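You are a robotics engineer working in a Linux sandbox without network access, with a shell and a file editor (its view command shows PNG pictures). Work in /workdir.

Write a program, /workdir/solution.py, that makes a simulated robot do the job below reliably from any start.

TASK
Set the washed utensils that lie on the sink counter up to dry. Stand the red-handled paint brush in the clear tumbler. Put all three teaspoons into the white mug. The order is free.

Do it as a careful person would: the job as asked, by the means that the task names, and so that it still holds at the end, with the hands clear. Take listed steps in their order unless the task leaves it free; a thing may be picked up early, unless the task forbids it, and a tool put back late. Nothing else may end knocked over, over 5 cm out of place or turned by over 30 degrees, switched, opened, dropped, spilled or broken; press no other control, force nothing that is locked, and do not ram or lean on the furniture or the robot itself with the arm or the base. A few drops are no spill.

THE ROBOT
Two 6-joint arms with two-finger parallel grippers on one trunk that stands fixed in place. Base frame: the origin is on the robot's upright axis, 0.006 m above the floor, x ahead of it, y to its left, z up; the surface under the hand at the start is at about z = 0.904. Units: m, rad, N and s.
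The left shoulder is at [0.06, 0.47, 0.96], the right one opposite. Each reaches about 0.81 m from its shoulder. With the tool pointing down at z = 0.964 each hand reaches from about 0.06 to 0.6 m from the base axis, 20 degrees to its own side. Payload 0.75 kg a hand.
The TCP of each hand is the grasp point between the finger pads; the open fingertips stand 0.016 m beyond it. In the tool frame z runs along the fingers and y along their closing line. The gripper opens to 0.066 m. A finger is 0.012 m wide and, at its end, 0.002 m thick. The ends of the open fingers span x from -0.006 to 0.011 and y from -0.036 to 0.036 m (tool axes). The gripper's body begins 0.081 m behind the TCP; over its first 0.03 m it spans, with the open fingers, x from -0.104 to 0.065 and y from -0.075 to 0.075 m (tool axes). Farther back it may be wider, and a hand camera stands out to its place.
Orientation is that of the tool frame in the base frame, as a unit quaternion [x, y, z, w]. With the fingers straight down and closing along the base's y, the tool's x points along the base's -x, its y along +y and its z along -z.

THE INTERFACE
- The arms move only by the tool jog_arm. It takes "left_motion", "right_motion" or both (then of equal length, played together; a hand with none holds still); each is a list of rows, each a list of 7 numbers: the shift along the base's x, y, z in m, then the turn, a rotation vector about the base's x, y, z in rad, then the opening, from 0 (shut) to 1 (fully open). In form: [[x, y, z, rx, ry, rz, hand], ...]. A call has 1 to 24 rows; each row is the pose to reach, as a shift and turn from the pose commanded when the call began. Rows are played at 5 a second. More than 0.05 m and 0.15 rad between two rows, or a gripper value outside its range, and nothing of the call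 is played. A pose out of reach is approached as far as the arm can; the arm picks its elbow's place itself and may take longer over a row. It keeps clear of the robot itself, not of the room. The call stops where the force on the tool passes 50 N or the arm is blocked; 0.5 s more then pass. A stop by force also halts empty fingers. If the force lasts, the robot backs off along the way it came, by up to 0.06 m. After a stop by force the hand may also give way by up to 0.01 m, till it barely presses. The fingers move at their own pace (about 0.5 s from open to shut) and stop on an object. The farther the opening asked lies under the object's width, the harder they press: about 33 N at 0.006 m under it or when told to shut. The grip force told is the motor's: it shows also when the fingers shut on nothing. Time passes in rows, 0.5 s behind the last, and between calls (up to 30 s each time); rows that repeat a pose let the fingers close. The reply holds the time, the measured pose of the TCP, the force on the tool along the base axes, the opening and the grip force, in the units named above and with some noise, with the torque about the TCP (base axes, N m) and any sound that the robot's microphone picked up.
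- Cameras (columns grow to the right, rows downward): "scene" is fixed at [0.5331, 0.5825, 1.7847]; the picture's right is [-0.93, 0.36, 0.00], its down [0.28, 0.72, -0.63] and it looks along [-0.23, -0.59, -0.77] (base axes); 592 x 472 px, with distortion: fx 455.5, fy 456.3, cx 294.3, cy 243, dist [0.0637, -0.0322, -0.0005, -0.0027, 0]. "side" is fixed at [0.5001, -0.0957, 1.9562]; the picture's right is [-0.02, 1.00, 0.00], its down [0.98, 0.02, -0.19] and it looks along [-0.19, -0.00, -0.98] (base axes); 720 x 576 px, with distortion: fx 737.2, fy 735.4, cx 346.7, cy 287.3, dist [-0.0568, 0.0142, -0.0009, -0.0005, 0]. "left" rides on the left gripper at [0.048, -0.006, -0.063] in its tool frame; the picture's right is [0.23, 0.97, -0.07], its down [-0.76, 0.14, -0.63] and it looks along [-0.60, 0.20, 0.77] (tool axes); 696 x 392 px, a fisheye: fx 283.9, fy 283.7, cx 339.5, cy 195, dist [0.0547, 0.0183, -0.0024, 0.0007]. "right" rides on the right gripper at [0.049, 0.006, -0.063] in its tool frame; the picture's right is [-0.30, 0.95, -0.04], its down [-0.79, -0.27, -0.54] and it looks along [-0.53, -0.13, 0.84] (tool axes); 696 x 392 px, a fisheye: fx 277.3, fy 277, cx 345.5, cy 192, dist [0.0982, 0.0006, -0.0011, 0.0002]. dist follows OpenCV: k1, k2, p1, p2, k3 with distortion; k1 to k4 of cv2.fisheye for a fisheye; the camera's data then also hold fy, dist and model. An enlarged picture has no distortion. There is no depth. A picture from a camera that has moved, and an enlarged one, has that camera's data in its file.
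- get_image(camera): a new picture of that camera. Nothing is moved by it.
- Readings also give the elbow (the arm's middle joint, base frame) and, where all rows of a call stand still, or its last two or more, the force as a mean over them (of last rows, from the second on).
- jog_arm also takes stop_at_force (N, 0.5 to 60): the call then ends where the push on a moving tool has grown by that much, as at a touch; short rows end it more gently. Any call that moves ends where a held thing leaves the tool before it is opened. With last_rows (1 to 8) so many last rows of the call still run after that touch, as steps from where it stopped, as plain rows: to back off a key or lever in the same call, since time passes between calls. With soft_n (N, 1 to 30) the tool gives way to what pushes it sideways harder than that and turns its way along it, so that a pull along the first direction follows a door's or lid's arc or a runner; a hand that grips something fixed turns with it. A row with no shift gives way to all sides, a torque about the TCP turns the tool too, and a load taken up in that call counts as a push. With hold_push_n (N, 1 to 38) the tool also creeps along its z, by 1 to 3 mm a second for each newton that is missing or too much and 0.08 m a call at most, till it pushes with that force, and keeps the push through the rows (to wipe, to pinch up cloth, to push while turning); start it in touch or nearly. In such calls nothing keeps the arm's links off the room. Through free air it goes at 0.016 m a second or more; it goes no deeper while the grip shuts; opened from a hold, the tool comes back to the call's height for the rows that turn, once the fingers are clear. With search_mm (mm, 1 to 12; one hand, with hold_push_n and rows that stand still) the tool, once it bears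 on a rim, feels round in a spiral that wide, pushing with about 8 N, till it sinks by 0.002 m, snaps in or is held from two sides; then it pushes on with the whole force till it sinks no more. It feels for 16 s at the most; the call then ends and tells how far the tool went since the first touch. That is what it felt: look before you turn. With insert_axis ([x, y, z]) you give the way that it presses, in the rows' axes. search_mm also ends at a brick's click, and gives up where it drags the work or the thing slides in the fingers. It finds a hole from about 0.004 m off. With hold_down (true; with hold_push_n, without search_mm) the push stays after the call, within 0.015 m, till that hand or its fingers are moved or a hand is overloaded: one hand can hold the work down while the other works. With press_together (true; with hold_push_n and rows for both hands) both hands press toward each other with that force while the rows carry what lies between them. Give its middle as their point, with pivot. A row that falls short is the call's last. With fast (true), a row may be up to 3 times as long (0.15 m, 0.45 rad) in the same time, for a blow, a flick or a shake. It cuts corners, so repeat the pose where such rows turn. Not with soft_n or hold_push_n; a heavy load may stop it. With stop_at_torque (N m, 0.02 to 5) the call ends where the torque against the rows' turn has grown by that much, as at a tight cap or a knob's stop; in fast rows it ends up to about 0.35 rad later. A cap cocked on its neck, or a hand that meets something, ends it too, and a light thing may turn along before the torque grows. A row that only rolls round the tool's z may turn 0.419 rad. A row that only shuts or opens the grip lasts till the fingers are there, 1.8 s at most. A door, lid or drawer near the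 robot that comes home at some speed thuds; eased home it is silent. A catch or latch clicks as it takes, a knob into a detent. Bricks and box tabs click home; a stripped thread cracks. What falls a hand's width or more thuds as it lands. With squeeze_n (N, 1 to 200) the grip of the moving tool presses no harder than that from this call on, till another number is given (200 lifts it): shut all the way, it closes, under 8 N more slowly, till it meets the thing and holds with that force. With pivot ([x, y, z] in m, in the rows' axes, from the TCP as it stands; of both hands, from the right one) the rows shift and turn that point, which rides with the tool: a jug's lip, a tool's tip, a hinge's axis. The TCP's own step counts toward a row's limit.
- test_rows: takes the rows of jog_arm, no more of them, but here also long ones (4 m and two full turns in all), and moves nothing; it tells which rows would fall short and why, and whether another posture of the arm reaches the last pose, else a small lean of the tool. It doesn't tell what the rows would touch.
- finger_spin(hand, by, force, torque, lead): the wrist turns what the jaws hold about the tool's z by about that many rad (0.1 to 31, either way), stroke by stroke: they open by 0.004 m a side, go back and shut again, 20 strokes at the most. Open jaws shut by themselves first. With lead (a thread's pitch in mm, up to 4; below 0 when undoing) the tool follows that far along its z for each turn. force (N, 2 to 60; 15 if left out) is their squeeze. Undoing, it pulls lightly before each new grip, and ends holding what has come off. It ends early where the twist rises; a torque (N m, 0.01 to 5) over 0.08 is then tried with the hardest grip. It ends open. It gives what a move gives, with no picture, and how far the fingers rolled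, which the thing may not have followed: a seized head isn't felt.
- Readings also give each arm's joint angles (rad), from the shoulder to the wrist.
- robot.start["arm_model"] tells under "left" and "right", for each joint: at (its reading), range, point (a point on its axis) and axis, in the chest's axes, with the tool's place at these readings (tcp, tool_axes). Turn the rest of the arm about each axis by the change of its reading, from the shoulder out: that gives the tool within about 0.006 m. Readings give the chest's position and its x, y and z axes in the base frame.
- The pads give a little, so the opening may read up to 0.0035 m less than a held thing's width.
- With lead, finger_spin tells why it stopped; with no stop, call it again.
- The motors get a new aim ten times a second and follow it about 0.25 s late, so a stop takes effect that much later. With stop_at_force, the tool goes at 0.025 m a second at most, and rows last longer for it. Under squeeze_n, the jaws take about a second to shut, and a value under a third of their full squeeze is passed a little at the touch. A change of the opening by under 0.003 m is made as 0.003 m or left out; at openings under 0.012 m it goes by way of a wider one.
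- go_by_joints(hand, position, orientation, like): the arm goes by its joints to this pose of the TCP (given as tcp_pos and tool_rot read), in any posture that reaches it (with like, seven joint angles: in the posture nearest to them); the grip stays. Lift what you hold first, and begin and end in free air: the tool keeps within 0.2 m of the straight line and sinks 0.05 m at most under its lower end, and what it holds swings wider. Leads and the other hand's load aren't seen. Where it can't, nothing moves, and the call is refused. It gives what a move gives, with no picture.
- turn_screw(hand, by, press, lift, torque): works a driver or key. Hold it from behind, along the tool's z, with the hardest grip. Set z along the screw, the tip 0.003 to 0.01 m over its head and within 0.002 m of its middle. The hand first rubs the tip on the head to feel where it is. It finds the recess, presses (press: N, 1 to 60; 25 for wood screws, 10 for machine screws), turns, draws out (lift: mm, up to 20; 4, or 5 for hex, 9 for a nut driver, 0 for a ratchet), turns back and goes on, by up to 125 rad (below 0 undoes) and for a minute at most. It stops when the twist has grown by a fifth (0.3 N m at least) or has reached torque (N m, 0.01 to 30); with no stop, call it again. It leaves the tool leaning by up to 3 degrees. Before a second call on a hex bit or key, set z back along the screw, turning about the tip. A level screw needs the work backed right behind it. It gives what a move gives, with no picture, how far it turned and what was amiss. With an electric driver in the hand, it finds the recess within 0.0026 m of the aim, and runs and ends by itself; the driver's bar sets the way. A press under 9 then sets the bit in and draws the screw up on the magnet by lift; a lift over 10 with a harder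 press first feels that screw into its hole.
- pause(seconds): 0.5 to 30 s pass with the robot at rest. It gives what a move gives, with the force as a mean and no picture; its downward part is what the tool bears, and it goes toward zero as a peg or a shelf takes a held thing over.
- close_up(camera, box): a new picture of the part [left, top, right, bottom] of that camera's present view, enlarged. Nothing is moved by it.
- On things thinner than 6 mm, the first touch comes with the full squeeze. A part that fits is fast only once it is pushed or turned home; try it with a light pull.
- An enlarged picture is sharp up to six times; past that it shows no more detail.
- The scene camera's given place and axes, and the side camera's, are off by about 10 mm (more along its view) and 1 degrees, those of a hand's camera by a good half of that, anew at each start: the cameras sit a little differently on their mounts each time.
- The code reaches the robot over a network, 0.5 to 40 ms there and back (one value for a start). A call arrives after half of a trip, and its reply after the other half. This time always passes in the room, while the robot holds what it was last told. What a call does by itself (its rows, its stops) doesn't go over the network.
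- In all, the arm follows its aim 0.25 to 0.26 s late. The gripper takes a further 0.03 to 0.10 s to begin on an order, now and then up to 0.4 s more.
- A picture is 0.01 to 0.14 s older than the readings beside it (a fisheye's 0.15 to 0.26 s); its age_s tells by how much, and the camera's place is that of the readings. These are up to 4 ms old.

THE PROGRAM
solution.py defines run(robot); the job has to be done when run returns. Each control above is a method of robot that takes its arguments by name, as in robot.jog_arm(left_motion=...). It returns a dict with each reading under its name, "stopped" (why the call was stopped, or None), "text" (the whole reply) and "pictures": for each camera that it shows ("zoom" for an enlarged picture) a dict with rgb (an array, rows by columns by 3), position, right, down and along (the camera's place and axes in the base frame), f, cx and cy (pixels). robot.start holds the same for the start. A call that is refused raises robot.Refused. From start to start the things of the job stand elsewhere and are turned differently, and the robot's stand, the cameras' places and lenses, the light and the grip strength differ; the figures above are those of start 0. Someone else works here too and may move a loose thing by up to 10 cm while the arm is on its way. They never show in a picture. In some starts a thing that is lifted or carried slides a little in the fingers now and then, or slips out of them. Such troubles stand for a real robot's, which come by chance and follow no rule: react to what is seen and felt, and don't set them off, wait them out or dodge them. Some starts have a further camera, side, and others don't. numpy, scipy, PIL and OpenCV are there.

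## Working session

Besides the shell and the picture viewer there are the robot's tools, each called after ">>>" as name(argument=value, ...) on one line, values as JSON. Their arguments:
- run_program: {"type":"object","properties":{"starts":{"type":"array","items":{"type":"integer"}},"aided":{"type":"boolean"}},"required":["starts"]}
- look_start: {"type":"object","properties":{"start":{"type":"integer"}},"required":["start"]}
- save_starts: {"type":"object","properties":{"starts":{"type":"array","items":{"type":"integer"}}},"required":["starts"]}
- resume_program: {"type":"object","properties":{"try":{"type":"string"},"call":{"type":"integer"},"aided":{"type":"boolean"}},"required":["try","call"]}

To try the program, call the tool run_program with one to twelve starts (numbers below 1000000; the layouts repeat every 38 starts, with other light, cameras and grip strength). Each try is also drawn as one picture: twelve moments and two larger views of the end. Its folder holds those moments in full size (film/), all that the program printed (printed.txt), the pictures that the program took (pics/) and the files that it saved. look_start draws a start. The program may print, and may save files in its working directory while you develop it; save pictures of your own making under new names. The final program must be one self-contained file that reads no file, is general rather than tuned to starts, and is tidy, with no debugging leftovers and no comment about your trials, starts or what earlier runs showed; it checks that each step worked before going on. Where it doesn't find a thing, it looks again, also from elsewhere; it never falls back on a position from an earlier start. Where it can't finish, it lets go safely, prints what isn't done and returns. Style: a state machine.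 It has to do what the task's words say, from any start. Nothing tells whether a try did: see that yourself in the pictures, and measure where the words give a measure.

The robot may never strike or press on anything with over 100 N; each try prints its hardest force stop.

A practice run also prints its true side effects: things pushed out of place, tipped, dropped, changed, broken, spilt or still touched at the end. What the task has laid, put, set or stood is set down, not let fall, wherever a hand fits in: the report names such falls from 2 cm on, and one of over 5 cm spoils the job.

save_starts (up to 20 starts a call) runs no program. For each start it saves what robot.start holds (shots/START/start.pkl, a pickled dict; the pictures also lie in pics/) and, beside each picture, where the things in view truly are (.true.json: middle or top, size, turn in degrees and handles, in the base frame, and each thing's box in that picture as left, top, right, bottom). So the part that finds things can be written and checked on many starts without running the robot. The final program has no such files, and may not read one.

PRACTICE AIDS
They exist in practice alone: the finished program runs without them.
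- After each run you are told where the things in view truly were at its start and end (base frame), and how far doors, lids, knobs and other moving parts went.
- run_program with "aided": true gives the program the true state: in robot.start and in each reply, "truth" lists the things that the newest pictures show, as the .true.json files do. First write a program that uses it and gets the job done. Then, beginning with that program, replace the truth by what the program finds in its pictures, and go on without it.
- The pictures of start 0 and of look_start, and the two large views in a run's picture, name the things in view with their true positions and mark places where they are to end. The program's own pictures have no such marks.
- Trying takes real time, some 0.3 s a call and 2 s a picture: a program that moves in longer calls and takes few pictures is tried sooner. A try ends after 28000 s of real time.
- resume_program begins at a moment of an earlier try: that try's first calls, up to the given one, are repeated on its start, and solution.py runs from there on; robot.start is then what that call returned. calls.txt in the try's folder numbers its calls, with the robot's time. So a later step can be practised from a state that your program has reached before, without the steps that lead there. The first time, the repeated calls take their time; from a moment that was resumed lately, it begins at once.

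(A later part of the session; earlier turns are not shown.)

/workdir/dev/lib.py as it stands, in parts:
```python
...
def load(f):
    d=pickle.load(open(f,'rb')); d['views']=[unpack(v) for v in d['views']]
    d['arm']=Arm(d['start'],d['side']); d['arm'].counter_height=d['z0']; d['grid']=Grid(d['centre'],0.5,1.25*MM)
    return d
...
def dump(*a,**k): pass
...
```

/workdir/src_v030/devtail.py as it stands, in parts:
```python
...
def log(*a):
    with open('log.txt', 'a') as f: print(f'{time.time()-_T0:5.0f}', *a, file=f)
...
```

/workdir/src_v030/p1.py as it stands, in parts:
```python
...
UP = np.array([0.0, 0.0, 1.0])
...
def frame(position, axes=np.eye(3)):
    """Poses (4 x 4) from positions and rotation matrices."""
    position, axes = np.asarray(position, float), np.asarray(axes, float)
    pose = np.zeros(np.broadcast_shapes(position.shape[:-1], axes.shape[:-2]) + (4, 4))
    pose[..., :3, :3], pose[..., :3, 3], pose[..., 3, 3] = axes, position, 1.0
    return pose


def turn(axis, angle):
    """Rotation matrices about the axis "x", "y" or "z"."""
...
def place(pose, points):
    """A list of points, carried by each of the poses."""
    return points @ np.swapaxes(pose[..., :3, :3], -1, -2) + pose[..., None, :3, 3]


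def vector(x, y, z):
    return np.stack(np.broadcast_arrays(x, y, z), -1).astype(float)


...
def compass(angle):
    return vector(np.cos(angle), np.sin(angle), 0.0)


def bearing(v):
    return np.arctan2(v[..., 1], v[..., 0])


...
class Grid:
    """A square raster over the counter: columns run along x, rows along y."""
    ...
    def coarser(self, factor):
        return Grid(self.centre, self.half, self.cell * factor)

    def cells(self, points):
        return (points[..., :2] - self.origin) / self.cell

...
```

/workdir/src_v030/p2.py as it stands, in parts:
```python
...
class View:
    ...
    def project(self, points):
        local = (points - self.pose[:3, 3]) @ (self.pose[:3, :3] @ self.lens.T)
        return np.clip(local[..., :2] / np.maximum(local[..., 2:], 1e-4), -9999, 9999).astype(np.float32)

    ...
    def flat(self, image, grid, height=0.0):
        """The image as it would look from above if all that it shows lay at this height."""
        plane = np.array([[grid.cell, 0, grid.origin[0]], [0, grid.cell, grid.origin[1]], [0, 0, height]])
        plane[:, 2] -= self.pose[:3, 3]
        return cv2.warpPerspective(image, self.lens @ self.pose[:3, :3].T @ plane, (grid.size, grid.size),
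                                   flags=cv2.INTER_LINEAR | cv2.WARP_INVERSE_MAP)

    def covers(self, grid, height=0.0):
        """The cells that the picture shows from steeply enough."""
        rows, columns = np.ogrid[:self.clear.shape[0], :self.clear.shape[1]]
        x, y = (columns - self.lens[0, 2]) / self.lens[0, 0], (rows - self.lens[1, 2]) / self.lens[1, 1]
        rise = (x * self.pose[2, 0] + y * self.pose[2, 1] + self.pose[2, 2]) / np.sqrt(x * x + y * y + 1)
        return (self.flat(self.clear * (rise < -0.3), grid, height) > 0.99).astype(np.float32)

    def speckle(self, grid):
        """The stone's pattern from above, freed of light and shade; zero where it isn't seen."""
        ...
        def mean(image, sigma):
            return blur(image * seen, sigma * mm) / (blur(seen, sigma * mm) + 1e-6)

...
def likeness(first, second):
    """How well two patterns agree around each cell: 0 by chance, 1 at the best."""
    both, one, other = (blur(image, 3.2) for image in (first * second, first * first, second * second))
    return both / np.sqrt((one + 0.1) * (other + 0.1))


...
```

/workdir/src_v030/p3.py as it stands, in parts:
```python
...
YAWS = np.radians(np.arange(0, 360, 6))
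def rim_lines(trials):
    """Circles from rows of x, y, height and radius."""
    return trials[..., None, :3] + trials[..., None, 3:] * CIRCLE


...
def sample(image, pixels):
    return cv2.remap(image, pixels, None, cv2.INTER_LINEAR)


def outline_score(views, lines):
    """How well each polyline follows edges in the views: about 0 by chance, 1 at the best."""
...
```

```bash
cd /workdir; cat src/p4.py; cat dev/lib.py
```

```text
# ---------------------------------------------------------------- free space

class Room:
    """Where the counter is bare, and how high the rest may be, judged by the sight lines that reach bare stone."""

    TALLEST = 0.6
    DOUBT = 0.01        # how far edges and corners may stand out beyond what is seen of them
    LEVELS = np.arange(0.07, 0.35, 0.01)

    def __init__(self, views, grid, shoulder, idle_arm, earlier=None):
        self.fine, self.grid = grid.coarser(2), grid.coarser(8)
        patterns = np.array([view.speckle(grid) for view in views])
        self.agreement = np.array([likeness(own, others)[::2, ::2]
                                   for own, others in zip(patterns, patterns.sum(0) - patterns)])
        bare = np.array([blur(image, 2) > 0.55 for image in self.agreement])
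        labels, _ = ndimage.label(cv2.morphologyEx((bare.sum(0) >= 2).astype(np.uint8), cv2.MORPH_OPEN, disc(4)))
        self.bare = (labels > 0) & (np.bincount(labels.ravel())[labels] * self.fine.cell**2 > 0.01)
        self.heights = self.carve(views, bare & self.bare)
        if earlier:
            self.bare, self.depth = self.bare | earlier.bare, earlier.depth
            self.heights = np.minimum(self.heights, earlier.heights)
        else:
            self.depth, along = self.counter_axes(shoulder)
            self.heights[self.sink_end(views, along) & (self.heights > 0.1)] = 0.1
            self.heights[self.depth < 0.02] = 0.0
        self.heights[cKDTree(idle_arm * [1, 1, 0]).query(self.grid.points())[0] < 0.03] = self.TALLEST
        inner = cv2.erode(cv2.dilate(self.bare[::4, ::4].astype(np.uint8), disc(6)), disc(12))
        self.outside = ndimage.distance_transform_edt(inner == 0) * self.grid.cell
        self.leave_out([], [])

    def carve(self, views, bare):
        heights = np.full((self.grid.size, self.grid.size), self.TALLEST)
        masks = [cv2.erode(mask.astype(np.float32), disc(2)) for mask in bare]
        for level, (view, mask) in product(self.LEVELS[::-1], list(zip(views, masks))):
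            eye = view.pose[:3, 3]
            if eye[2] > level + 0.01:
                ends = eye + (self.grid.points() - eye) * eye[2] / (eye[2] - level)
                heights[sample(mask, self.fine.cells(ends).astype(np.float32)) > 0.5] = level
        return heights * (heights > self.LEVELS[0])

    def counter_axes(self, shoulder):
        """Each cell's distance behind the counter's front edge, and along it from the middle of the grid."""
        cells = self.grid.points() - shoulder
        stone = np.vstack([cells[self.bare[::4, ::4]], cells.mean((0, 1))])
        normals = compass(np.radians(sorted(range(-80, 81), key=abs)))
        depths = stone @ normals.T
        edge = np.percentile(depths, 0.5, axis=0)
        best = np.argmax((depths < edge + 0.02).sum(0) * (edge > 0.05))
        return cells @ normals[best] - edge[best], (cells - stone[-1]) @ np.cross(UP, normals[best])

    def sink_end(self, views, along):
        """The front of the counter's paler end. The sink there shows no stone, and yet it is low."""
        pale = sum(view.flat(view.rgb.min(2) * view.clear, self.grid) for view in views)
        seen = sum(view.flat(view.clear, self.grid) for view in views)
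        ends = [(way * along > 0) & (self.depth < np.minimum(0.24 + 0.5 * way * along, 0.34)) for way in (1, -1)]
        hidden = (self.heights > 0) & (self.depth > 0.05)
        return max(ends, key=lambda end: pale[end & hidden].sum() / (seen[end & hidden].sum() + 100))

    def leave_out(self, vessels, utensils):
        """Makes the distance field of everything but these things, whose shapes are known more exactly."""
        islands, _ = ndimage.label(self.heights > 0, np.ones((3, 3)))
        away = cKDTree(np.vstack([-UP, *(utensil.points for utensil in utensils)])).query(self.grid.points())[0] > 0.03
        heights = self.heights * np.isin(islands, islands[away | (self.heights > 0.14)])
        for vessel in vessels:
            apart = length(self.grid.points() - vessel.centre) - vessel.radius
            heights[(apart < 0.015) | (apart < 0.06) & (heights < vessel.height + 0.06)] = 0.0
        solid = np.arange(50)[:, None, None] * self.grid.cell < heights - 1e-6
        field = (ndimage.distance_transform_edt(~solid) - ndimage.distance_transform_edt(solid)) * self.grid.cell
        self.field = field - np.clip(0.4 * field, 0, self.DOUBT)

    def off_counter(self, points):
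        """How far points lie outside the part of the counter where a falling thing would stay."""
        columns, rows = np.moveaxis(self.grid.cells(points), -1, 0)
        return ndimage.map_coordinates(self.outside, [rows, columns], order=1, mode="nearest")

    def targets(self):
        """Spots on and beside the bare stone, at which a survey should look."""
        near = cv2.dilate(self.bare[::4, ::4].astype(np.uint8), disc(6)) > 0
        near |= length(self.grid.points()[..., :2] - self.grid.centre) < 0.15
        return self.grid.points()[::3, ::3][(near & (self.depth > 0) & (self.depth < 0.5))[::3, ::3]]

    def distance(self, points):
        columns, rows = np.moveaxis(self.grid.cells(points), -1, 0)
        return ndimage.map_coordinates(self.field, [points[..., 2] / self.grid.cell, rows, columns],
                                       order=1, mode="nearest")


class Space:
    """The arm's clearance from the room, from upright cylinders and from single points."""

    def __init__(self, arm, room, vessels, points=()):
        self.arm, self.room, self.vessels = arm, room, vessels
        self.points = cKDTree(np.vstack([-UP, *points]))

    def to_things(self, points, entered=None):
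        least = np.ones(points.shape[:-1])
        for vessel in self.vessels:
            out = length((points - vessel.centre)[..., :2]) - vessel.radius
            out = (np.abs(out) if vessel is entered else out) - 0.0025
            over = points[..., 2] - vessel.height
            least = np.minimum(least, np.where((out > 0) & (over > 0), np.hypot(out, over), np.maximum(out, over)))
        low = points[..., 2] < self.points.maxes[2] + 0.04
        least[low] = np.minimum(least[low], self.points.query(points[low], distance_upper_bound=0.05)[0] - 0.003)
        return least

    def distance(self, points):
        return np.minimum(self.room.distance(points), self.to_things(points))

    def gaps(self, q, opening, held=None, entered=None):
        """At each posture, the gaps of hand, forearm and load to the counter, to the room and to the things.

        The fingers and their load may come down to the counter.
        """
        elbow, wrist, tool = self.arm.links(q)
        hand, forearm = place(tool, hand_points(opening)), np.linspace(elbow, wrist, 9, axis=-2)
        gaps = [hand[..., finger_points(opening)[..., 0].size:, 2], forearm[..., 2] - 0.05]
        for points, radius in [(hand, 0.0), (forearm, 0.04)] + ([(place(tool, held.points), 0.0)] if held else []):
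            gaps += [self.room.distance(points) - radius, self.to_things(points, entered) - radius]
        return np.stack([gap.min(-1) for gap in gaps], -1)

    def clearance(self, q, opening, held=None, entered=None):
        return self.gaps(q, opening, held, entered).min(-1)


class Scene:
    """What a survey shows: the room, the vessels, and the utensils on the counter and in the vessels."""

    def __init__(self, views, room, known_vessels, spoons_expected):
        self.views, self.room, self.grid = views, room, room.fine
        self.edges = EdgeMap(views, self.grid)
        self.stone = np.clip(np.sort(room.agreement, 0)[-3:].mean(0), 0, 1)
        shade = blur(self.mosaic([np.log(view.rgb + np.float32(20)).mean(2) for view in views], 0.0), 1.5)
        self.odd_shade = np.abs(shade - np.median(shade[room.bare]))
        self.vessels = self.find_vessels()
        self.recognise(known_vessels)
        self.lying = self.find_brush()
        self.lying += self.find_spoons(spoons_expected)
        self.standing = [utensil for shape in (SPOON, BRUSH) if self.vessel(shape.goal.vessel)
                         for utensil in find_standing(views, self.vessel(shape.goal.vessel), Utensil(shape, np.eye(4)))]
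        self.mug_handle = self.find_mug_handle()
        room.leave_out(self.vessels, self.lying)

    def vessel(self, name):
        return next((vessel for vessel in self.vessels if vessel.name == name), None)

    def read(self, image, points):
        return sample(image, self.grid.cells(points).astype(np.float32)[None])[0]

    def still_bare(self, views, line):
        """Whether new views still show the stone that the survey showed in and around an outline."""
        grid = Grid(line.mean(0), 0.15, self.grid.cell / 2)
        before = sum(view.speckle(grid) for view in self.views)
        covered = np.array([cv2.erode(view.covers(grid), disc(3)) > 0 for view in views])
        same = covered & np.array([likeness(view.speckle(grid), before) > 0.3 for view in views])
        was_bare = sample(self.stone, self.grid.cells(grid.points()).astype(np.float32)) > 0.7
        inside = cv2.fillPoly(np.zeros(before.shape, np.uint8), [np.round(grid.cells(line)).astype(np.int32)], 1)
        log('bare', (was_bare & covered.any(0) & ~same.any(0))[cv2.dilate(inside, disc(5)) > 0].mean().round(2))
        return (was_bare & covered.any(0) & ~same.any(0))[cv2.dilate(inside, disc(5)) > 0].mean() < 0.2

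    def find_vessels(self):
        sizes = list(product((0.084, 0.089, 0.094, 0.099), (0.031, 0.035, 0.039)))
        scores = np.array([self.edges.scan(radius * CIRCLE, height) for height, radius in sizes])
        found = []
        for row, column in peaks(scores.max(0) * cv2.dilate(self.room.bare.astype(np.uint8), disc(24)), 41, 0.15, 5):
            guess = [*self.grid.points([column, row])[:2], *sizes[scores[:, row, column].argmax()]]
            rim, score = fit_outline(self.views, rim_lines, guess, [0.005, 0.005, 0.006, 0.004])
            if score > 0.5 and 0.027 < rim[3] < 0.043 and 0.078 < rim[2] < 0.108:
                cameras = {view.camera for view in self.views if outline_score([view], rim_lines(rim)[None]) > 0.4}
                found.append(Vessel(self.name_vessel(rim), rim, cameras))
        return found

    def recognise(self, known):
        """Vessels keep their names when they are moved, and their places when they aren't seen."""
        unseen, unnamed = list(known), list(self.vessels)
        for old, new in sorted(product(known, self.vessels), key=lambda pair: length(pair[0].centre - pair[1].centre)):
            if old in unseen and new in unnamed and length(old.centre - new.centre) < 0.14:
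                new.name = old.name
                if length(old.centre - new.centre) < 0.01:
                    new.seen_by |= old.seen_by
                unseen.remove(old)
                unnamed.remove(new)
        self.vessels += [old for old in unseen if not self.vessel(old.name)]

    def name_vessel(self, rim):
        """The stone shows through the tumbler; the taller mug is white all over; a jar only has a white lid."""
        middle, through, wall = rim_lines(rim * [1, 1, 0.9, 0.5]), [], []
        for view, agreement in zip(self.views, self.room.agreement):
            eye = view.pose[:3, 3]
            through.append(self.read(agreement, eye + (middle - eye) * eye[2] / (eye[2] - middle[0, 2])).mean())
            near = rim[:3] + rim[3] * compass(bearing(eye - rim[:3]) + np.linspace(-1, 1, 20))
            pixels = view.project(np.array([near - 0.025 * UP, near, 2 * rim[:3] - near]))
            if sample(view.clear, pixels).mean() > 0.8:
                shades = np.median(sample(view.rgb, pixels)[..., 1], -1)
                wall.append(shades[0] / (shades[1:].max() + 1))
        if np.mean(sorted(through)[-2:]) - 0.32 > 20 * (rim[2] - 0.092) and max(through) > 0.25:
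            return "tumbler"
        return "mug" if wall and np.median(wall) > 0.3 and rim[3] > 0.034 else "jar"

    def find_mug_handle(self):
        """Points on the mug's handle."""
        mug = self.vessel("mug")
        if mug is None:
            return np.zeros((0, 3))
        bow = np.linspace(0.15, np.pi, 14)
        sides = [vector(mug.radius + span * np.sin(bow), y, mug.height - 0.04 + span * np.cos(bow))
                 for span, y in ((0.031, 0), (0.038, 0), (0.035, 0.005), (0.035, -0.005))]
        loops = np.array([place(frame(mug.centre, turn("z", YAWS)), side) for side in sides])
        return np.vstack(loops[:, np.argmax(sum(outline_score(self.views, loop[:, :10]) for loop in loops))])

    def candidates(self, shapes, image, part, most):
        """Fitted utensils where the edges follow the outline and the image stands out inside the given part."""
        scores = np.array([self.edges.scan(shapes[0].points @ spin.T, 0.008)
                           * np.maximum(contrast(image, part @ spin.T, self.grid.cell), 0) for spin in turn("z", YAWS)])
        for row, column in peaks(scores.max(0), 15, 0.01, most):
            pose = frame(self.grid.points([column, row]), turn("z", YAWS[scores[:, row, column].argmax()]))
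            yield max((fit_lying(self.views, Utensil(shape, pose), 0.008) for shape in shapes), key=lambda fit: fit[1])

    def mosaic(self, images, height):
        seen = [view.covers(self.grid, height) for view in self.views]
        total = sum(view.flat(image, self.grid, height) * s for view, image, s in zip(self.views, images, seen))
        return total / np.maximum(sum(seen), 1)

    def find_brush(self):
        red = self.mosaic([redness(view.rgb) for view in self.views], 0.012)
        return [brush for brush, score in self.candidates([BRUSH], red, BRUSH.handle, 3) if score > 0.5][:1]

    def plausibility(self, spoon):
        """A true spoon has a clear, curved bowl and plain stone around it, unlike the steel edges of the sink."""
        beside = spoon.shape.points[1:] + np.sign(spoon.shape.points[1:]) * [0, 0.012, 0]
        sides = place(spoon.pose, beside).reshape(2, -1, 3)
        stone = self.read(self.stone, np.vstack(sides)).mean()
        shade = max(self.read(self.odd_shade, side).mean() for side in sides)
        edges_beside = outline_score(self.views, sides).max()
        bowl = outline_score(self.views, place(spoon.pose, spoon.shape.head)[None])[0]
        flatness = self.read(self.stone, place(spoon.pose, vector(np.linspace(0.035, 0.06, 8), 0, 0))).mean()
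        faults = [0.62 - stone, shade - 0.2, 2 * (edges_beside - 0.22), 2 * (0.26 - bowl), flatness - 0.4]
        return bowl + stone / 2 - np.maximum(faults, 0).sum()

    def find_spoons(self, expected):
        """Spoons are narrow gaps in the stone's pattern that have the right outline."""
        filled = cv2.morphologyEx(self.stone, cv2.MORPH_CLOSE, disc(7))
        gaps = (filled - self.stone) * np.clip(4 * filled - 2, 0, 1)
        for brush in self.lying:
            cv2.fillPoly(gaps, [np.round(self.grid.cells(brush.points)).astype(np.int32)], 0.0)
        found = self.candidates([SPOON, SPOON_FACE_DOWN], gaps - 0.5 * self.stone, SPOON.points, 20)
        rated = [(score + self.plausibility(spoon), spoon) for spoon, score in found if score > 0.35]
        spoons = []
        for rating, spoon in sorted(rated, key=lambda pair: -pair[0]):
            apart = [np.median(cKDTree(other.points).query(part)[0]) for other in self.lying + spoons
                     for part in (spoon.points, place(spoon.pose, spoon.shape.head))]
            if min(apart, default=1) > 0.01 and rating > (0.95 if len(spoons) < expected else 1.17):
                spoons.append(spoon)
        log('   spoons', [(round(float(r), 2), round(float(self.room.off_counter(s.pose[None, :3, 3])[0]), 2)) for r, s in rated if s in spoons], max([round(float(r), 2) for r, s in rated if all(length(s.pose[:3, 3] - o.pose[:3, 3]) > 0.04 for o in spoons)], default=0))
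        return spoons[:SPOONS_IN_MUG.count]
import pickle,time,sys,glob
exec(''.join(open(f).read() for f in sorted(glob.glob('/workdir/src/p[1-9].py'))))
np.set_printoptions(precision=3,suppress=True,linewidth=200)
def unpack(d):
    L=d['lens']; T=d['told']
    v=View(d['camera'],dict(rgb=cv2.imdecode(d['rgb'],1),f=L[0,0],cx=L[0,2],cy=L[1,2],position=T[:3,3],right=T[:3,0],down=T[:3,1],along=T[:3,2]))
    v.pose=d['pose']; v.clear=cv2.imdecode(d['clear'],0).astype(np.float32); v.edges*=v.clear[...,None]
    return v
def load(f):
    d=pickle.load(open(f,'rb')); d['views']=[unpack(v) for v in d['views']]
    d['arm']=Arm(d['start'],d['side']); d['arm'].counter_height=d['z0']; d['grid']=Grid(d['centre'],0.5,1.25*MM)
    return d
def col(x,n=300): return cv2.resize(cv2.applyColorMap((np.clip(x,0,1)*255).astype(np.uint8),cv2.COLORMAP_TURBO),(n,n),interpolation=cv2.INTER_NEAREST)
def sheet(ims,n,f='/tmp/a.jpg'):
    ims=list(ims)+[ims[0]*0]*(-len(ims)%n); cv2.imwrite(f,np.vstack([np.hstack(ims[i:i+n]) for i in range(0,len(ims),n)]).astype(np.uint8))
SURVEYS=sorted(glob.glob('/workdir/runs/00[78]_start*/001_survey.pkl'),key=lambda f:int(f.split('start')[1].split('/')[0]))
def tag(f): return f.split('start')[1].split('/')[0]
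def log(*a): pass
def revive(x):
    if isinstance(x,str) and x.startswith('SHAPE:'): return globals()[x[6:]]
    if isinstance(x,(list,tuple)): return type(x)(revive(v) for v in x)
    if isinstance(x,dict) and 'CLASS' in x:
        c=globals()[x['CLASS']]; o=c.__new__(c); o.__dict__.update({k:revive(v) for k,v in x.items() if k!='CLASS'}); return o
    return x
def desc(g):
    z = g.tool[:3, 2]
    return f"{(g.tool @ [0.003, 0, 0.011, 1])[0]*1e3:.0f}/{np.degrees(np.arcsin(z[0])):.0f}/{np.degrees(np.arctan2(z[1],-z[2])):.0f}"
def dump(*a,**k): pass
light=lambda x:x
FAR=np.array([[5.,5,0]])
```

```bash
cd /workdir/dev; ls ../runs/*/*_survey.pkl | wc -l; ls ../runs/*/001_survey.pkl | wc -l; grep -l "'mug'.*'mug'" ../runs/*/log.txt | tr '\n' ' '; echo; grep -l "'tumbler'.*'tumbler'" ../runs/*/log.txt | tr '\n' ' '; echo; cat show.py; cat ../src/p2.py | sed -n 1,95p
```

```text
588
111
../runs/013_start1/log.txt ../runs/017_start24/log.txt ../runs/023_start46/log.txt ../runs/031_start86/log.txt 

from lib import *
# usage: show.py RUN n[:view] ...   overlays of dumps
run=sys.argv[1]; ims=[]; S=int(__import__('os').environ.get('S',400)); N=int(__import__('os').environ.get('N',4))
SH={'teaspoon':SPOON,'paint brush':BRUSH}
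for a in sys.argv[2:]:
    n,_,k=a.partition(':'); f=glob.glob(f'/workdir/runs/{run}/{int(n):03d}_*.pkl')[0]; d=load(f); v=d['views'][int(k or 0)]
    im=v.rgb[...,::-1].copy(); T=d['arm'].tool(d['q'])
    def draw(P,c,r=1):
        for p in v.project(P): cv2.circle(im,(int(round(p[0])),int(round(p[1]))),r,c,-1)
    if d.get('held'): h=d['held']; draw(place(T@h[1],SH[h[0]].points*h[2]),(0,255,0))
    if 'lying' in d: h=d['lying']; draw(place(h[1],SH[h[0]].points*h[2]),(0,255,0))
    for r in d.get('rims',[])+([d['rim']] if 'rim' in d else []): draw(rim_lines(r),(255,0,255),2)
    for P in d.get('lines',[]): draw(P,(0,255,255))
    h,w=im.shape[:2]; m=max(h,w); im=cv2.copyMakeBorder(im,0,m-h,0,m-w,cv2.BORDER_CONSTANT)
    im=cv2.resize(im,(S,S),interpolation=cv2.INTER_AREA); cv2.putText(im,a+' '+f.split('_')[-1][:-4],(4,14),0,0.5,(0,255,255),1); ims.append(im)
sheet(ims,min(N,len(ims)))


# ---------------------------------------------------------------- pictures and calibration

def camera_pose(picture):
    axes = np.array([picture["right"], picture["down"], picture["along"]]).T
    return frame(picture["position"], Rotation.from_matrix(axes).as_matrix())


def tool_pose(readings, side):
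    return frame(readings[side + "_tcp_pos"], Rotation.from_quat(readings[side + "_tool_rot"]).as_matrix())


def edge_field(image):
    """Direction of the local edges as cosine and sine of the doubled angle, whatever their contrast."""
    smooth = blur(image.astype(np.float32), 0.8)
    gx, gy = cv2.Scharr(smooth, -1, 1, 0) / 32, cv2.Scharr(smooth, -1, 0, 1) / 32
    xx, yy, xy = (cv2.transform(g, np.full((1, 3), 1 / 3)) for g in (gx * gx, gy * gy, gx * gy))
    return np.dstack([yy - xx, -2 * xy]) / (xx + yy + 2.0)[..., None]


class View:
    """An undistorted picture with the pose of its camera."""

    def __init__(self, camera, picture):
        self.camera, self.rgb = camera, np.asarray(picture["rgb"])
        self.lens = np.array([[picture["f"], 0, picture["cx"]], [0, picture["f"], picture["cy"]], [0, 0, 1]])
        self.told = camera_pose(picture)
        self.pose = frame(-ROUGH_COUNTER_HEIGHT * UP) @ self.told
        self.clear = np.ones(self.rgb.shape[:2], np.float32)
        self.edges = blur(edge_field(self.rgb), 1.0)

    def softened(self):
        """The same view with wider edges, for a search from farther off."""
        twin = copy(self)
        twin.edges = blur(self.edges, 3.0)
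        return twin

    def project(self, points):
        local = (points - self.pose[:3, 3]) @ (self.pose[:3, :3] @ self.lens.T)
        return np.clip(local[..., :2] / np.maximum(local[..., 2:], 1e-4), -9999, 9999).astype(np.float32)

    def sights(self, points):
        """Directions to the points in the camera's axes."""
        return unit((points - self.pose[:3, 3]) @ self.pose[:3, :3])

    def hide(self, body, window=None):
        """Leaves out what lies behind a convex body, save what shows through its window."""
        clear = np.ones_like(self.clear)
        for points, value in ((body, 0), (window, 1)):
            if points is not None:
                cv2.fillConvexPoly(clear, cv2.convexHull(self.project(points).astype(np.int32)), value)
        self.clear, self.edges = self.clear * clear, self.edges * clear[..., None]

    def flat(self, image, grid, height=0.0):
        """The image as it would look from above if all that it shows lay at this height."""
        plane = np.array([[grid.cell, 0, grid.origin[0]], [0, grid.cell, grid.origin[1]], [0, 0, height]])
        plane[:, 2] -= self.pose[:3, 3]
        return cv2.warpPerspective(image, self.lens @ self.pose[:3, :3].T @ plane, (grid.size, grid.size),
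                                   flags=cv2.INTER_LINEAR | cv2.WARP_INVERSE_MAP)

    def covers(self, grid, height=0.0):
        """The cells that the picture shows from steeply enough."""
        rows, columns = np.ogrid[:self.clear.shape[0], :self.clear.shape[1]]
        x, y = (columns - self.lens[0, 2]) / self.lens[0, 0], (rows - self.lens[1, 2]) / self.lens[1, 1]
        rise = (x * self.pose[2, 0] + y * self.pose[2, 1] + self.pose[2, 2]) / np.sqrt(x * x + y * y + 1)
        return (self.flat(self.clear * (rise < -0.3), grid, height) > 0.99).astype(np.float32)

    def speckle(self, grid):
        """The stone's pattern from above, freed of light and shade; zero where it isn't seen."""
        seen, mm = self.covers(grid), MM / grid.cell
        grey = self.flat(cv2.cvtColor(self.rgb, cv2.COLOR_RGB2GRAY).astype(np.float32), grid)

        def mean(image, sigma):
            return blur(image * seen, sigma * mm) / (blur(seen, sigma * mm) + 1e-6)

        band = (mean(grey, 1) - mean(grey, 4)) * seen
        return np.clip(band / np.sqrt(mean(band * band, 6) + 2.0), -2.5, 2.5)


def likeness(first, second):
    """How well two patterns agree around each cell: 0 by chance, 1 at the best."""
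    both, one, other = (blur(image, 3.2) for image in (first * second, first * first, second * second))
    return both / np.sqrt((one + 0.1) * (other + 0.1))


def match_patches(first, second, half, reach, count):
    """Cells of the first pattern, and the cells where their surroundings recur in the second."""
    side, rim = 2 * half + 1, half + reach
    usable = (cv2.blur(first * first, (side, side)) > 0.4) & (cv2.blur(second * second, (side, side)) > 0.2)
    usable = usable[rim:-rim, rim:-rim]
    gap = max(int(np.sqrt(usable.sum() / count)), half)
    pairs = []
    for r, c in np.argwhere(usable[::gap, ::gap]) * gap + rim:
        fit = cv2.matchTemplate(second[r - rim:r + rim + 1, c - rim:c + rim + 1],
```

```bash
cd /workdir/dev; cat > t50.py <<'E'
from lib import *
from multiprocessing import Pool
def one(f):
    try:
        d=load(f)
        if 'rims' not in d: return []
        out=[]
        for rim in d['rims']:
            per=[]
            for view in d['views']:
                eye=view.pose[:3,3]
                near=rim[:3]+rim[3]*compass(bearing(eye-rim[:3])+np.linspace(-1,1,20))
                far=2*rim[:3]-near
                pts=np.array([near-0.025*UP,near,far,near-0.04*UP,near-0.055*UP,far-0.012*UP])
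                px=view.project(pts)
                g=Grid(d['centre'],0.2,0.005); c=view.covers(g)>0
                cm=np.median(view.flat(view.rgb,g)[c],0) if c.any() else np.full(3,np.nan)
                per.append(dict(cam=view.camera,clear=sample(view.clear,px),rgb=sample(view.rgb,px),px=px,eye=eye,counter=cm))
            bow=np.linspace(0.15,np.pi,14)
            sides=[vector(rim[3]+span*np.sin(bow),y,rim[2]-0.04+span*np.cos(bow)) for span,y in ((0.031,0),(0.038,0),(0.035,0.005),(0.035,-0.005))]
            loops=np.array([place(frame(rim[:3]*[1,1,0],turn('z',YAWS)),s) for s in sides])
            hs=sum(outline_score(d['views'],l[:,:10]) for l in loops)/4
            out.append(dict(f=f,rim=rim,per=per,handle=hs.max(),truth=d.get('truth'),truth0=d['start'].get('truth')))
        return out
    except Exception as e: print(f,repr(e)[:80]); return []
fs=sorted(f for f in glob.glob('/workdir/runs/*/*_survey.pkl') if int(f.split('/')[3][:3])>=13)
print(len(fs))
with Pool(2) as p: R=sum(p.map(one,fs,4),[])
pickle.dump(R,open('/tmp/vess.pkl','wb')); print(len(R)); print(R[0]['truth0'][1])
E
OMP_NUM_THREADS=1 timeout 570 python3 t50.py 2>&1 | tail
```

```text
546
1624
{'name': 'transfer-wrapped mug', 'centre': [0.573, 0.099, 0.962], 'size': [0.117, 0.08, 0.094], 'yaw': 26.0, 'tilt': 0, 'foot_top_z': [0.915, 1.009], 'handles': [[0.619, 0.121, 0.97]]}
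```

```bash
cd /workdir/dev; cat > t51.py <<'E'
import pickle,numpy as np,collections
np.set_printoptions(precision=3,suppress=True,linewidth=200)
R=pickle.load(open('/tmp/vess.pkl','rb'))
known=collections.defaultdict(list)
for r in R:
    for t in (r['truth'] or [])+(r['truth0'] or []):
        if 'mug' in t['name'] or 'tumbler' in t['name']: known[r['f'].split('/')[3]].append(('mug' if 'mug' in t['name'] else 'tum',np.array(t['centre'][:2])))
for r in R:
    k=known[r['f'].split('/')[3]]
    d=[np.linalg.norm(c-r['rim'][:2]) for n,c in k]
    r['lab']=k[int(np.argmin(d))][0] if k and min(d)<0.04 else 'oth' if k else 'unk'
    w=[];a=[];a2=[];b=[]
    for p in r['per']:
        if p['clear'][:3].mean()>0.8:
            s=np.median(p['rgb'][...,1],-1); w.append(s[0]/(s[1:3].max()+1))
            sb=np.median(p['rgb'].min(-1),-1)
            a.append(np.log((sb[0]+10)/(p['counter'][1]+10))); a2.append(np.log((sb[3]+10)/(p['counter'][1]+10))); b.append(np.log((sb[5]+10)/(p['counter'][1]+10)))
    m=lambda x: np.nanmedian(x) if x else np.nan
    r['F']=np.array([m(w),m(a),m(a2),m(b),r['handle'],r['rim'][2]*1e3,r['rim'][3]*1e3,len(w)])
for lab in ('mug','tum','oth','unk'):
    F=np.array([r['F'] for r in R if r['lab']==lab])
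    if len(F): print(lab,len(F)); print(np.nanpercentile(F,[0,1,5,50,95,99,100],axis=0))
for r in R:
    if r['lab']=='oth' and (r['F'][0]>0.27 or r['F'][4]>0.3): print(r['f'][14:-11],r['rim'][:2],r['F'])
pickle.dump(R,open('/tmp/vess.pkl','wb'))
E
python3 t51.py 2>&1 | head -75
```

```text
mug 544
[[ 0.388 -0.589 -0.586 -0.383  0.012 92.363 35.32   1.   ]
 [ 0.437 -0.478 -0.442 -0.236  0.084 92.824 35.614  2.   ]
 [ 0.473 -0.387 -0.351 -0.126  0.187 93.361 35.865  3.   ]
 [ 0.722  0.123  0.099  0.184  0.366 94.576 37.872  5.   ]
 [ 1.034  0.585  0.551  0.526  0.527 95.894 38.783  8.   ]
 [ 1.159  0.758  0.756  0.706  0.565 96.463 39.652 10.   ]
 [ 1.348  0.937  0.891  0.934  0.623 96.613 40.081 11.   ]]
tum 538
[[ 0.813 -0.6   -0.61  -0.963  0.014 83.526 35.051  1.   ]
 [ 0.859 -0.534 -0.528 -0.745  0.031 84.081 35.181  2.   ]
 [ 0.962 -0.452 -0.473 -0.61   0.044 84.513 35.584  3.   ]
 [ 1.198 -0.176 -0.191 -0.163  0.088 88.416 37.243  5.   ]
 [ 1.452  0.254  0.275  0.266  0.194 91.054 38.568  9.   ]
 [ 1.579  0.425  0.414  0.395  0.237 91.944 38.843 10.   ]
 [ 1.747  0.698  0.64   0.539  0.287 92.457 38.938 11.   ]]
oth 542
[[  0.112  -1.719  -1.719  -1.372   0.063  85.947  27.589   2.   ]
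 [  0.134  -1.558  -1.562  -0.198   0.072  87.09   29.234   3.   ]
 [  0.146  -1.422  -1.466   0.37    0.098  87.763  29.541   3.   ]
 [  0.187  -1.099  -1.135   0.608   0.15   94.23   32.136   5.   ]
 [  0.258  -0.717  -0.693   0.808   0.244 101.744  34.496   7.   ]
 [  0.402  -0.575  -0.394   0.869   0.261 102.434  35.066   8.   ]
 [  1.129  -0.392   0.436   0.903   0.306 102.916  42.307   9.   ]]
013_start26/027 [0.593 0.068] [ 0.325 -0.631 -0.7    0.648  0.204 95.563 30.606  4.   ]
013_start3/018 [0.499 0.825] [ 0.273 -0.981 -1.058  0.061  0.125 94.86  32.526  7.   ]
014_start35/023 [ 0.586 -0.009] [ 0.322 -0.484 -0.51   0.474  0.149 96.838 29.576  3.   ]
015_start10/020 [0.566 0.023] [ 0.297 -0.662 -0.672  0.617  0.163 88.117 34.83   4.   ]
015_start13/017 [0.59  0.025] [ 0.385 -0.643 -0.596  0.198  0.198 95.638 33.213  7.   ]
016_start21/031 [0.666 0.023] [ 0.55  -0.433 -0.465 -0.42   0.193 93.111 29.371  6.   ]
016_start22/020 [ 0.642 -0.118] [ 0.407 -0.436 -0.401  0.478  0.101 91.367 33.063  4.   ]
016_start23/027 [0.752 0.165] [ 1.066 -0.828 -0.942 -1.005  0.173 85.947 28.62   3.   ]
017_start24/010 [ 0.778 -0.008] [ 0.636 -0.776 -0.389 -1.107  0.112 92.772 42.307  5.   ]
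018_start0/016 [0.529 0.101] [ 0.284 -0.837 -0.78   0.55   0.254 91.515 30.368  7.   ]
018_start28/025 [0.651 0.047] [ 0.273 -0.693 -0.738  0.731  0.119 93.187 33.017  3.   ]
018_start33/001 [0.558 0.063] [ 0.282 -0.514 -0.327  0.692  0.156 95.737 33.77   4.   ]
018_start33/030 [0.558 0.064] [ 0.346 -0.392 -0.474  0.546  0.167 96.508 33.525  5.   ]
020_start51/032 [0.59  0.025] [ 0.395 -1.135 -1.166 -0.372  0.246 95.464 33.187  7.   ]
021_start45/031 [0.67  0.049] [ 0.167 -1.221 -1.327  0.708  0.306 93.356 29.659  5.   ]
023_start46/005 [ 0.835 -0.013] [ 0.678 -1.708 -1.25  -1.372  0.263 93.817 41.242  4.   ]
024_start46/030 [ 0.812 -0.01 ] [ 1.129 -1.073 -1.082 -1.319  0.204 98.258 27.589  3.   ]
031_start86/001 [0.566 0.023] [ 0.307 -0.792 -0.655  0.498  0.116 87.614 34.917  6.   ]
031_start86/007 [0.564 0.022] [ 0.3   -0.756 -0.491  0.484  0.186 88.429 34.779  7.   ]
031_start86/058 [0.583 0.034] [ 0.299 -0.853 -0.886  0.392  0.121 87.368 34.983  3.   ]
031_start88/028 [ 0.649 -0.024] [ 0.274 -0.946 -0.934  0.774  0.162 90.01  32.34   3.   ]
031_start97/037 [0.667 0.022] [ 0.286 -0.837 -0.856  0.404  0.16  92.781 29.757  6.   ]
```

```bash
cd /workdir/dev; S=400 N=4 python3 show.py 031_start86 7:1 13:1 41:1 58:1 58:3 58:4 58:5 58:6 58:7 58:8 58:9 58:0 2>&1 | tail -3
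```

```text
(no output)
```

View /tmp/a.jpg

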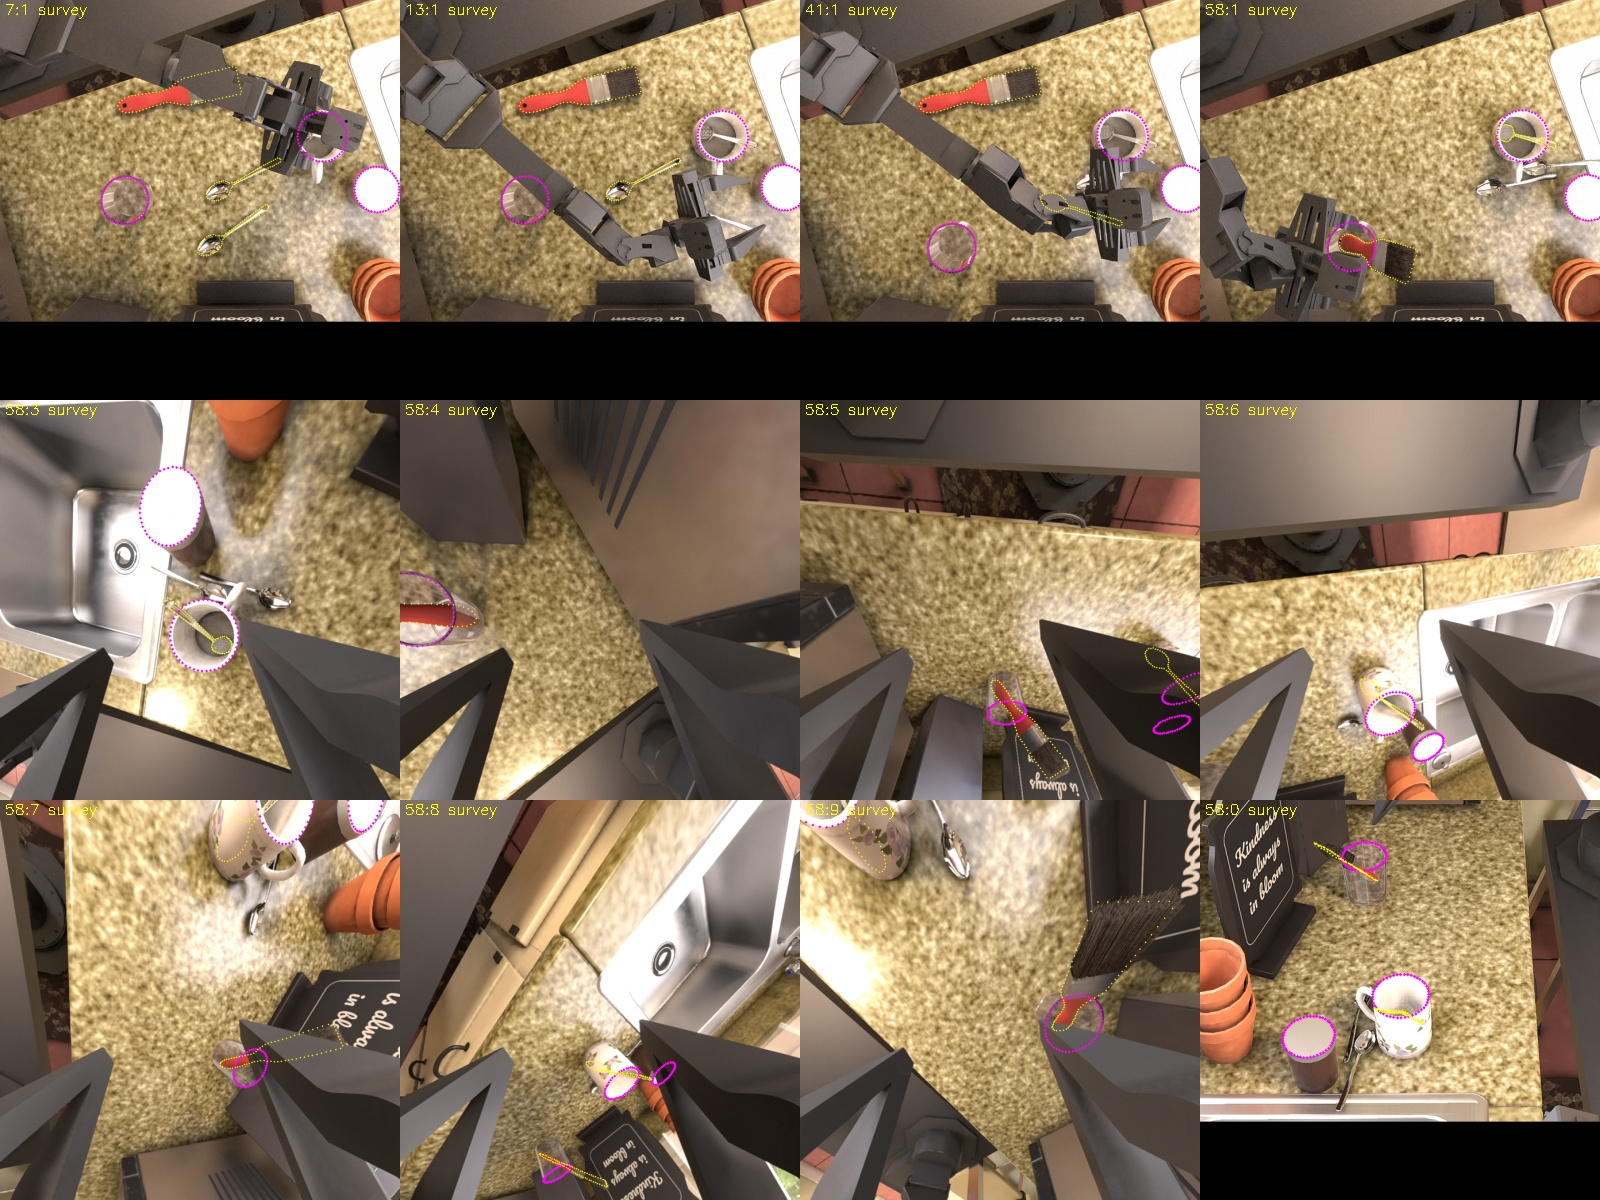

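```bash
cd /workdir; for r in runs/02[3-4]_* runs/030_* runs/031_*; do echo -n "${r#runs/}:"; grep " survey " $r/log.txt | sed -E "s/.*\] \[((('teaspoon'|'paint brush'),? ?)*)\] \[\('.*/\1/; s/'teaspoon'/s/g; s/'paint brush'/b/g; s/[, ]//g; s/^$/-/" | tr '\n' ' '; echo; done | cut -c1-100; cd dev; cat > t52.py <<'E'
from lib import *
from multiprocessing import Pool
def one(f):
    try:
        d=load(f)
        if 'rims' not in d: return []
        views=d['views']; grid=d['grid']; fine=grid.coarser(2)
        patterns=np.array([v.speckle(grid) for v in views])
        ag=np.array([likeness(o,x)[::2,::2] for o,x in zip(patterns,patterns.sum(0)-patterns)])
        out=[]
        for rim in d['rims']:
            middle=rim_lines(rim*[1,1,0.9,0.5]); th=[]
            for v,a in zip(views,ag):
                eye=v.pose[:3,3]; th.append(sample(a,fine.cells(eye+(middle-eye)*eye[2]/(eye[2]-middle[0,2])).astype(np.float32)[None])[0].mean())
            out.append(th)
        return out
    except Exception as e: print(f,repr(e)[:80]); return []
fs=sorted(f for f in glob.glob('/workdir/runs/*/*_survey.pkl') if int(f.split('/')[3][:3])>=13)
with Pool(2) as p: T=sum(p.map(one,fs,4),[])
R=pickle.load(open('/tmp/vess.pkl','rb')); print(len(R),len(T))
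for r,t in zip(R,T): r['through']=t
pickle.dump(R,open('/tmp/vess2.pkl','wb'))
E
OMP_NUM_THREADS=1 timeout 570 python3 t52.py 2>&1 | tail
```

```text
023_start45:- s s s 
023_start46:- - s - 
023_start7:- - - - 
023_start73:- 
024_start38:s s ss sss sssb 
024_start39:- s ss ss ss ss ss ssb 
024_start40:s s s ss ss sssb 
024_start45:- ss ss ss s sb 
024_start46:sb ssb ss ss ss ssb 
024_start50:s s ss ss ss ss ssb 
024_start62:- s s s ss ss ss ss ss ss ss 
024_start74:s s ss s ssb 
030_start23:ss s sss sss sssb 
030_start31:s - s ss sss s ssb 
030_start34:- s s sss sssb 
030_start39:s ss sss s - s ssb 
030_start4:- s s s ss sssb 
030_start46:b s s ss sss ssb 
030_start62:s s ss ss ssb 
030_start9:- s s - s s ss - sb 
031_start102:- s s sss ssb 
031_start109:s - - s s s ss sss sssb 
031_start111:- s ss s ssb 
031_start81:- s ss ss sssb 
031_start86:- - - - - - - - sb 
031_start88:- s ss sss sss sssb 
031_start90:- s ss ss ss sssb 
031_start92:- - - - s ss ss ssb 
031_start96:- s s ss ss ssb 
031_start97:- s s ss ss ssb 
1624 1624
```

```bash
cd /workdir/dev; cat > t53.py <<'E'
import pickle,numpy as np,collections
np.set_printoptions(precision=2,suppress=True,linewidth=200)
R=pickle.load(open('/tmp/vess2.pkl','rb'))
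for r in R:
    rim=r['rim']; th=r['through']
    w=[];a=[]
    for p in r['per']:
        if p['clear'][:3].mean()>0.8:
            s=np.median(p['rgb'].min(-1),-1)+10.
            w.append(np.log(s[0]/s[5])); a.append(np.log(min(s[0],s[5])/(p['counter'][1]+10)))
    sat=[ (np.median(p['rgb'][1:3].min(-1))+10.)/(np.median(p['rgb'][1:3].max(-1))+10.) for p in r['per'] if p['clear'][:3].mean()>0.8]
    t=np.mean(sorted(th)[-2:])
    r['G']=np.array([t,max(th),t-0.32-20*(rim[2]-0.092),np.median(w),np.nanmedian(a),np.median(sat),r['F'][0],r['handle']])
print('through2 max tumrating wall/inside min/counter white wallratio handle')
for lab in ('mug','tum','oth'):
    F=np.array([r['G'] for r in R if r['lab']==lab])
    print(lab,len(F)); print(np.nanpercentile(F,[0,1,5,50,95,99,100],axis=0))
for r in R:
    if r['lab']=='oth' and (r['F'][0]>0.35 or r['G'][0]>0.25): print(r['f'][14:-11],r['rim']*1e3,r['G'])
pickle.dump(R,open('/tmp/vess2.pkl','wb'))
E
python3 t53.py 2>&1 | head -60
```

```text
through2 max tumrating wall/inside min/counter white wallratio handle
mug 544
[[-0.    0.   -0.41 -0.6  -0.59  0.74  0.39  0.01]
 [ 0.    0.   -0.37 -0.52 -0.49  0.78  0.44  0.08]
 [ 0.02  0.03 -0.36 -0.44 -0.39  0.8   0.47  0.19]
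 [ 0.09  0.11 -0.29 -0.06  0.03  0.87  0.72  0.37]
 [ 0.19  0.25 -0.18  0.25  0.43  0.95  1.03  0.53]
 [ 0.34  0.43 -0.04  0.39  0.64  0.97  1.16  0.56]
 [ 0.92  0.92  0.56  0.53  0.92  0.98  1.35  0.62]]
tum 538
[[ 0.2   0.2  -0.1  -0.56 -0.96  0.52  0.81  0.01]
 [ 0.24  0.26 -0.05 -0.37 -0.74  0.57  0.86  0.03]
 [ 0.34  0.39  0.08 -0.24 -0.63  0.63  0.96  0.04]
 [ 0.66  0.71  0.43  0.01 -0.25  0.78  1.2   0.09]
 [ 0.77  0.79  0.57  0.32  0.08  0.92  1.45  0.19]
 [ 0.79  0.82  0.6   0.48  0.18  0.95  1.58  0.24]
 [ 0.82  0.93  0.62  0.59  0.32  0.98  1.75  0.29]]
oth 542
[[ 0.    0.   -0.52 -2.15 -1.78  0.29  0.11  0.06]
 [ 0.    0.   -0.51 -2.08 -1.56  0.75  0.13  0.07]
 [ 0.    0.01 -0.49 -2.01 -1.42  0.83  0.15  0.1 ]
 [ 0.05  0.07 -0.3  -1.75 -1.1   0.92  0.19  0.15]
 [ 0.12  0.16 -0.17 -1.2  -0.73  0.96  0.26  0.24]
 [ 0.15  0.21 -0.12 -0.76 -0.6   0.97  0.4   0.26]
 [ 0.21  0.31 -0.08  0.25 -0.39  0.98  1.13  0.31]]
015_start13/017 [590.35  25.38  95.64  33.21] [ 0.07  0.07 -0.33 -0.81 -0.79  0.74  0.38  0.2 ]
016_start21/031 [666.1   22.61  93.11  29.37] [ 0.07  0.07 -0.28 -0.37 -0.91  0.79  0.55  0.19]
016_start22/020 [ 642.33 -118.39   91.37   33.06] [ 0.07  0.08 -0.24 -0.89 -0.44  0.93  0.41  0.1 ]
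016_start23/027 [751.76 164.91  85.95  28.62] [ 0.08  0.1  -0.12  0.1  -1.    0.29  1.07  0.17]
017_start24/010 [777.95  -7.6   92.77  42.31] [ 0.11  0.14 -0.23 -0.07 -1.23  0.33  0.64  0.11]
020_start51/032 [590.02  25.46  95.46  33.19] [ 0.13  0.18 -0.26 -0.72 -1.13  0.74  0.39  0.25]
023_start46/005 [834.79 -13.42  93.82  41.24] [ 0.02  0.03 -0.33  0.02 -1.78  0.31  0.68  0.26]
024_start46/030 [812.14  -9.81  98.26  27.59] [ 0.06  0.11 -0.39  0.25 -1.4   0.31  1.13  0.2 ]
```

```bash
cd /workdir/dev; cat > t54.py <<'E'
import pickle,numpy as np,collections
np.set_printoptions(precision=2,suppress=True,linewidth=200)
R=pickle.load(open('/tmp/vess2.pkl','rb'))
S=collections.defaultdict(list)
for r in R:
    rim=r['rim']; th=sorted(r['through'])
    w=[]
    for p in r['per']:
        if p['clear'][:3].mean()>0.8:
            s=np.median(p['rgb'][:3],1)+10.
            w.append(s[0].min()/s[1:].max())
    w=np.log(np.median(w))
    r['w']=w
    r['tum']=np.mean(th[-2:])-0.32-20*(rim[2]-0.092)
    r['tum2']=np.mean(th[-3:])-0.28-30*(rim[2]-0.092)+0.5*min(w+0.5,0)
    r['mug']=min(w+1.15,0.6)+min(100*(rim[3]-0.035),0.2)
    S[r['f']].append(r)
P=lambda x:np.percentile(x,[0,1,5,50,95,99,100])
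for first in (True,False):
  print('first' if first else 'later')
  for k in ('w','tum','tum2','mug'):
    for lab in ('mug','tum','oth'): print(' ',k,lab,P([r[k] for r in R if r['lab']==lab and ('/001_' in r['f'])==first]))
    if k=='w': continue
    m=[]
    for f,rs in S.items():
        if ('/001_' in f)!=first: continue
        t=[r[k] for r in rs if r['lab']==k[:3]]; o=[r[k] for r in rs if r['lab']!=k[:3] and r['lab']!='tum']
        if t and o: m.append(max(t)-max(o))
    print('  margin',len(m),P(m))
E
python3 t54.py 2>&1 | head -60
```

```text
first
  w mug [-1.09 -1.08 -0.97 -0.49 -0.06 -0.03  0.03]
  w tum [-0.37 -0.31 -0.25 -0.09  0.09  0.38  0.44]
  w oth [-2.02 -2.01 -1.93 -1.72 -1.44 -1.26 -1.25]
  tum mug [-0.37 -0.36 -0.34 -0.26 -0.14 -0.08 -0.07]
  tum tum [0.22 0.22 0.31 0.48 0.59 0.61 0.61]
  tum oth [-0.51 -0.49 -0.46 -0.29 -0.17 -0.11 -0.08]
  margin 96 [0.35 0.45 0.53 0.71 0.84 0.88 0.88]
  tum2 mug [-0.56 -0.55 -0.51 -0.32 -0.19 -0.11 -0.08]
  tum2 tum [0.18 0.19 0.3  0.54 0.69 0.71 0.72]
  tum2 oth [-1.2  -1.19 -1.15 -0.91 -0.68 -0.63 -0.48]
  margin 96 [0.29 0.44 0.55 0.87 1.08 1.1  1.14]
  mug mug [0.17 0.23 0.29 0.77 0.8  0.8  0.8 ]
  mug tum [0.62 0.63 0.67 0.8  0.8  0.8  0.8 ]
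  mug oth [-1.32 -1.31 -1.24 -0.92 -0.42 -0.23 -0.1 ]
  margin 96 [0.7  0.87 1.01 1.55 1.95 2.01 2.03]
later
  w mug [-1.16 -1.04 -0.96 -0.52 -0.07  0.02  0.2 ]
  w tum [-0.59 -0.49 -0.37 -0.12  0.11  0.21  0.22]
  w oth [-2.13 -2.   -1.94 -1.73 -1.4  -1.12 -0.89]
  tum mug [-0.41 -0.38 -0.36 -0.3  -0.19  0.24  0.56]
  tum tum [-0.1  -0.06  0.05  0.41  0.55  0.58  0.62]
  tum oth [-0.52 -0.51 -0.49 -0.31 -0.18 -0.13 -0.09]
  margin 442 [-0.54 -0.03  0.29  0.65  0.83  0.89  0.93]
  tum2 mug [-0.62 -0.57 -0.52 -0.34 -0.23  0.21  0.53]
  tum2 tum [-0.07 -0.03  0.08  0.45  0.64  0.68  0.74]
  tum2 oth [-1.28 -1.25 -1.22 -0.91 -0.66 -0.54 -0.36]
  margin 442 [-0.48  0.01  0.39  0.79  1.07  1.14  1.21]
  mug mug [0.1  0.22 0.34 0.79 0.8  0.8  0.8 ]
  mug tum [0.61 0.62 0.65 0.8  0.8  0.8  0.8 ]
  mug oth [-1.44 -1.4  -1.22 -0.89 -0.4  -0.16  0.  ]
  margin 442 [0.8  0.91 1.07 1.53 1.96 2.07 2.22]
```

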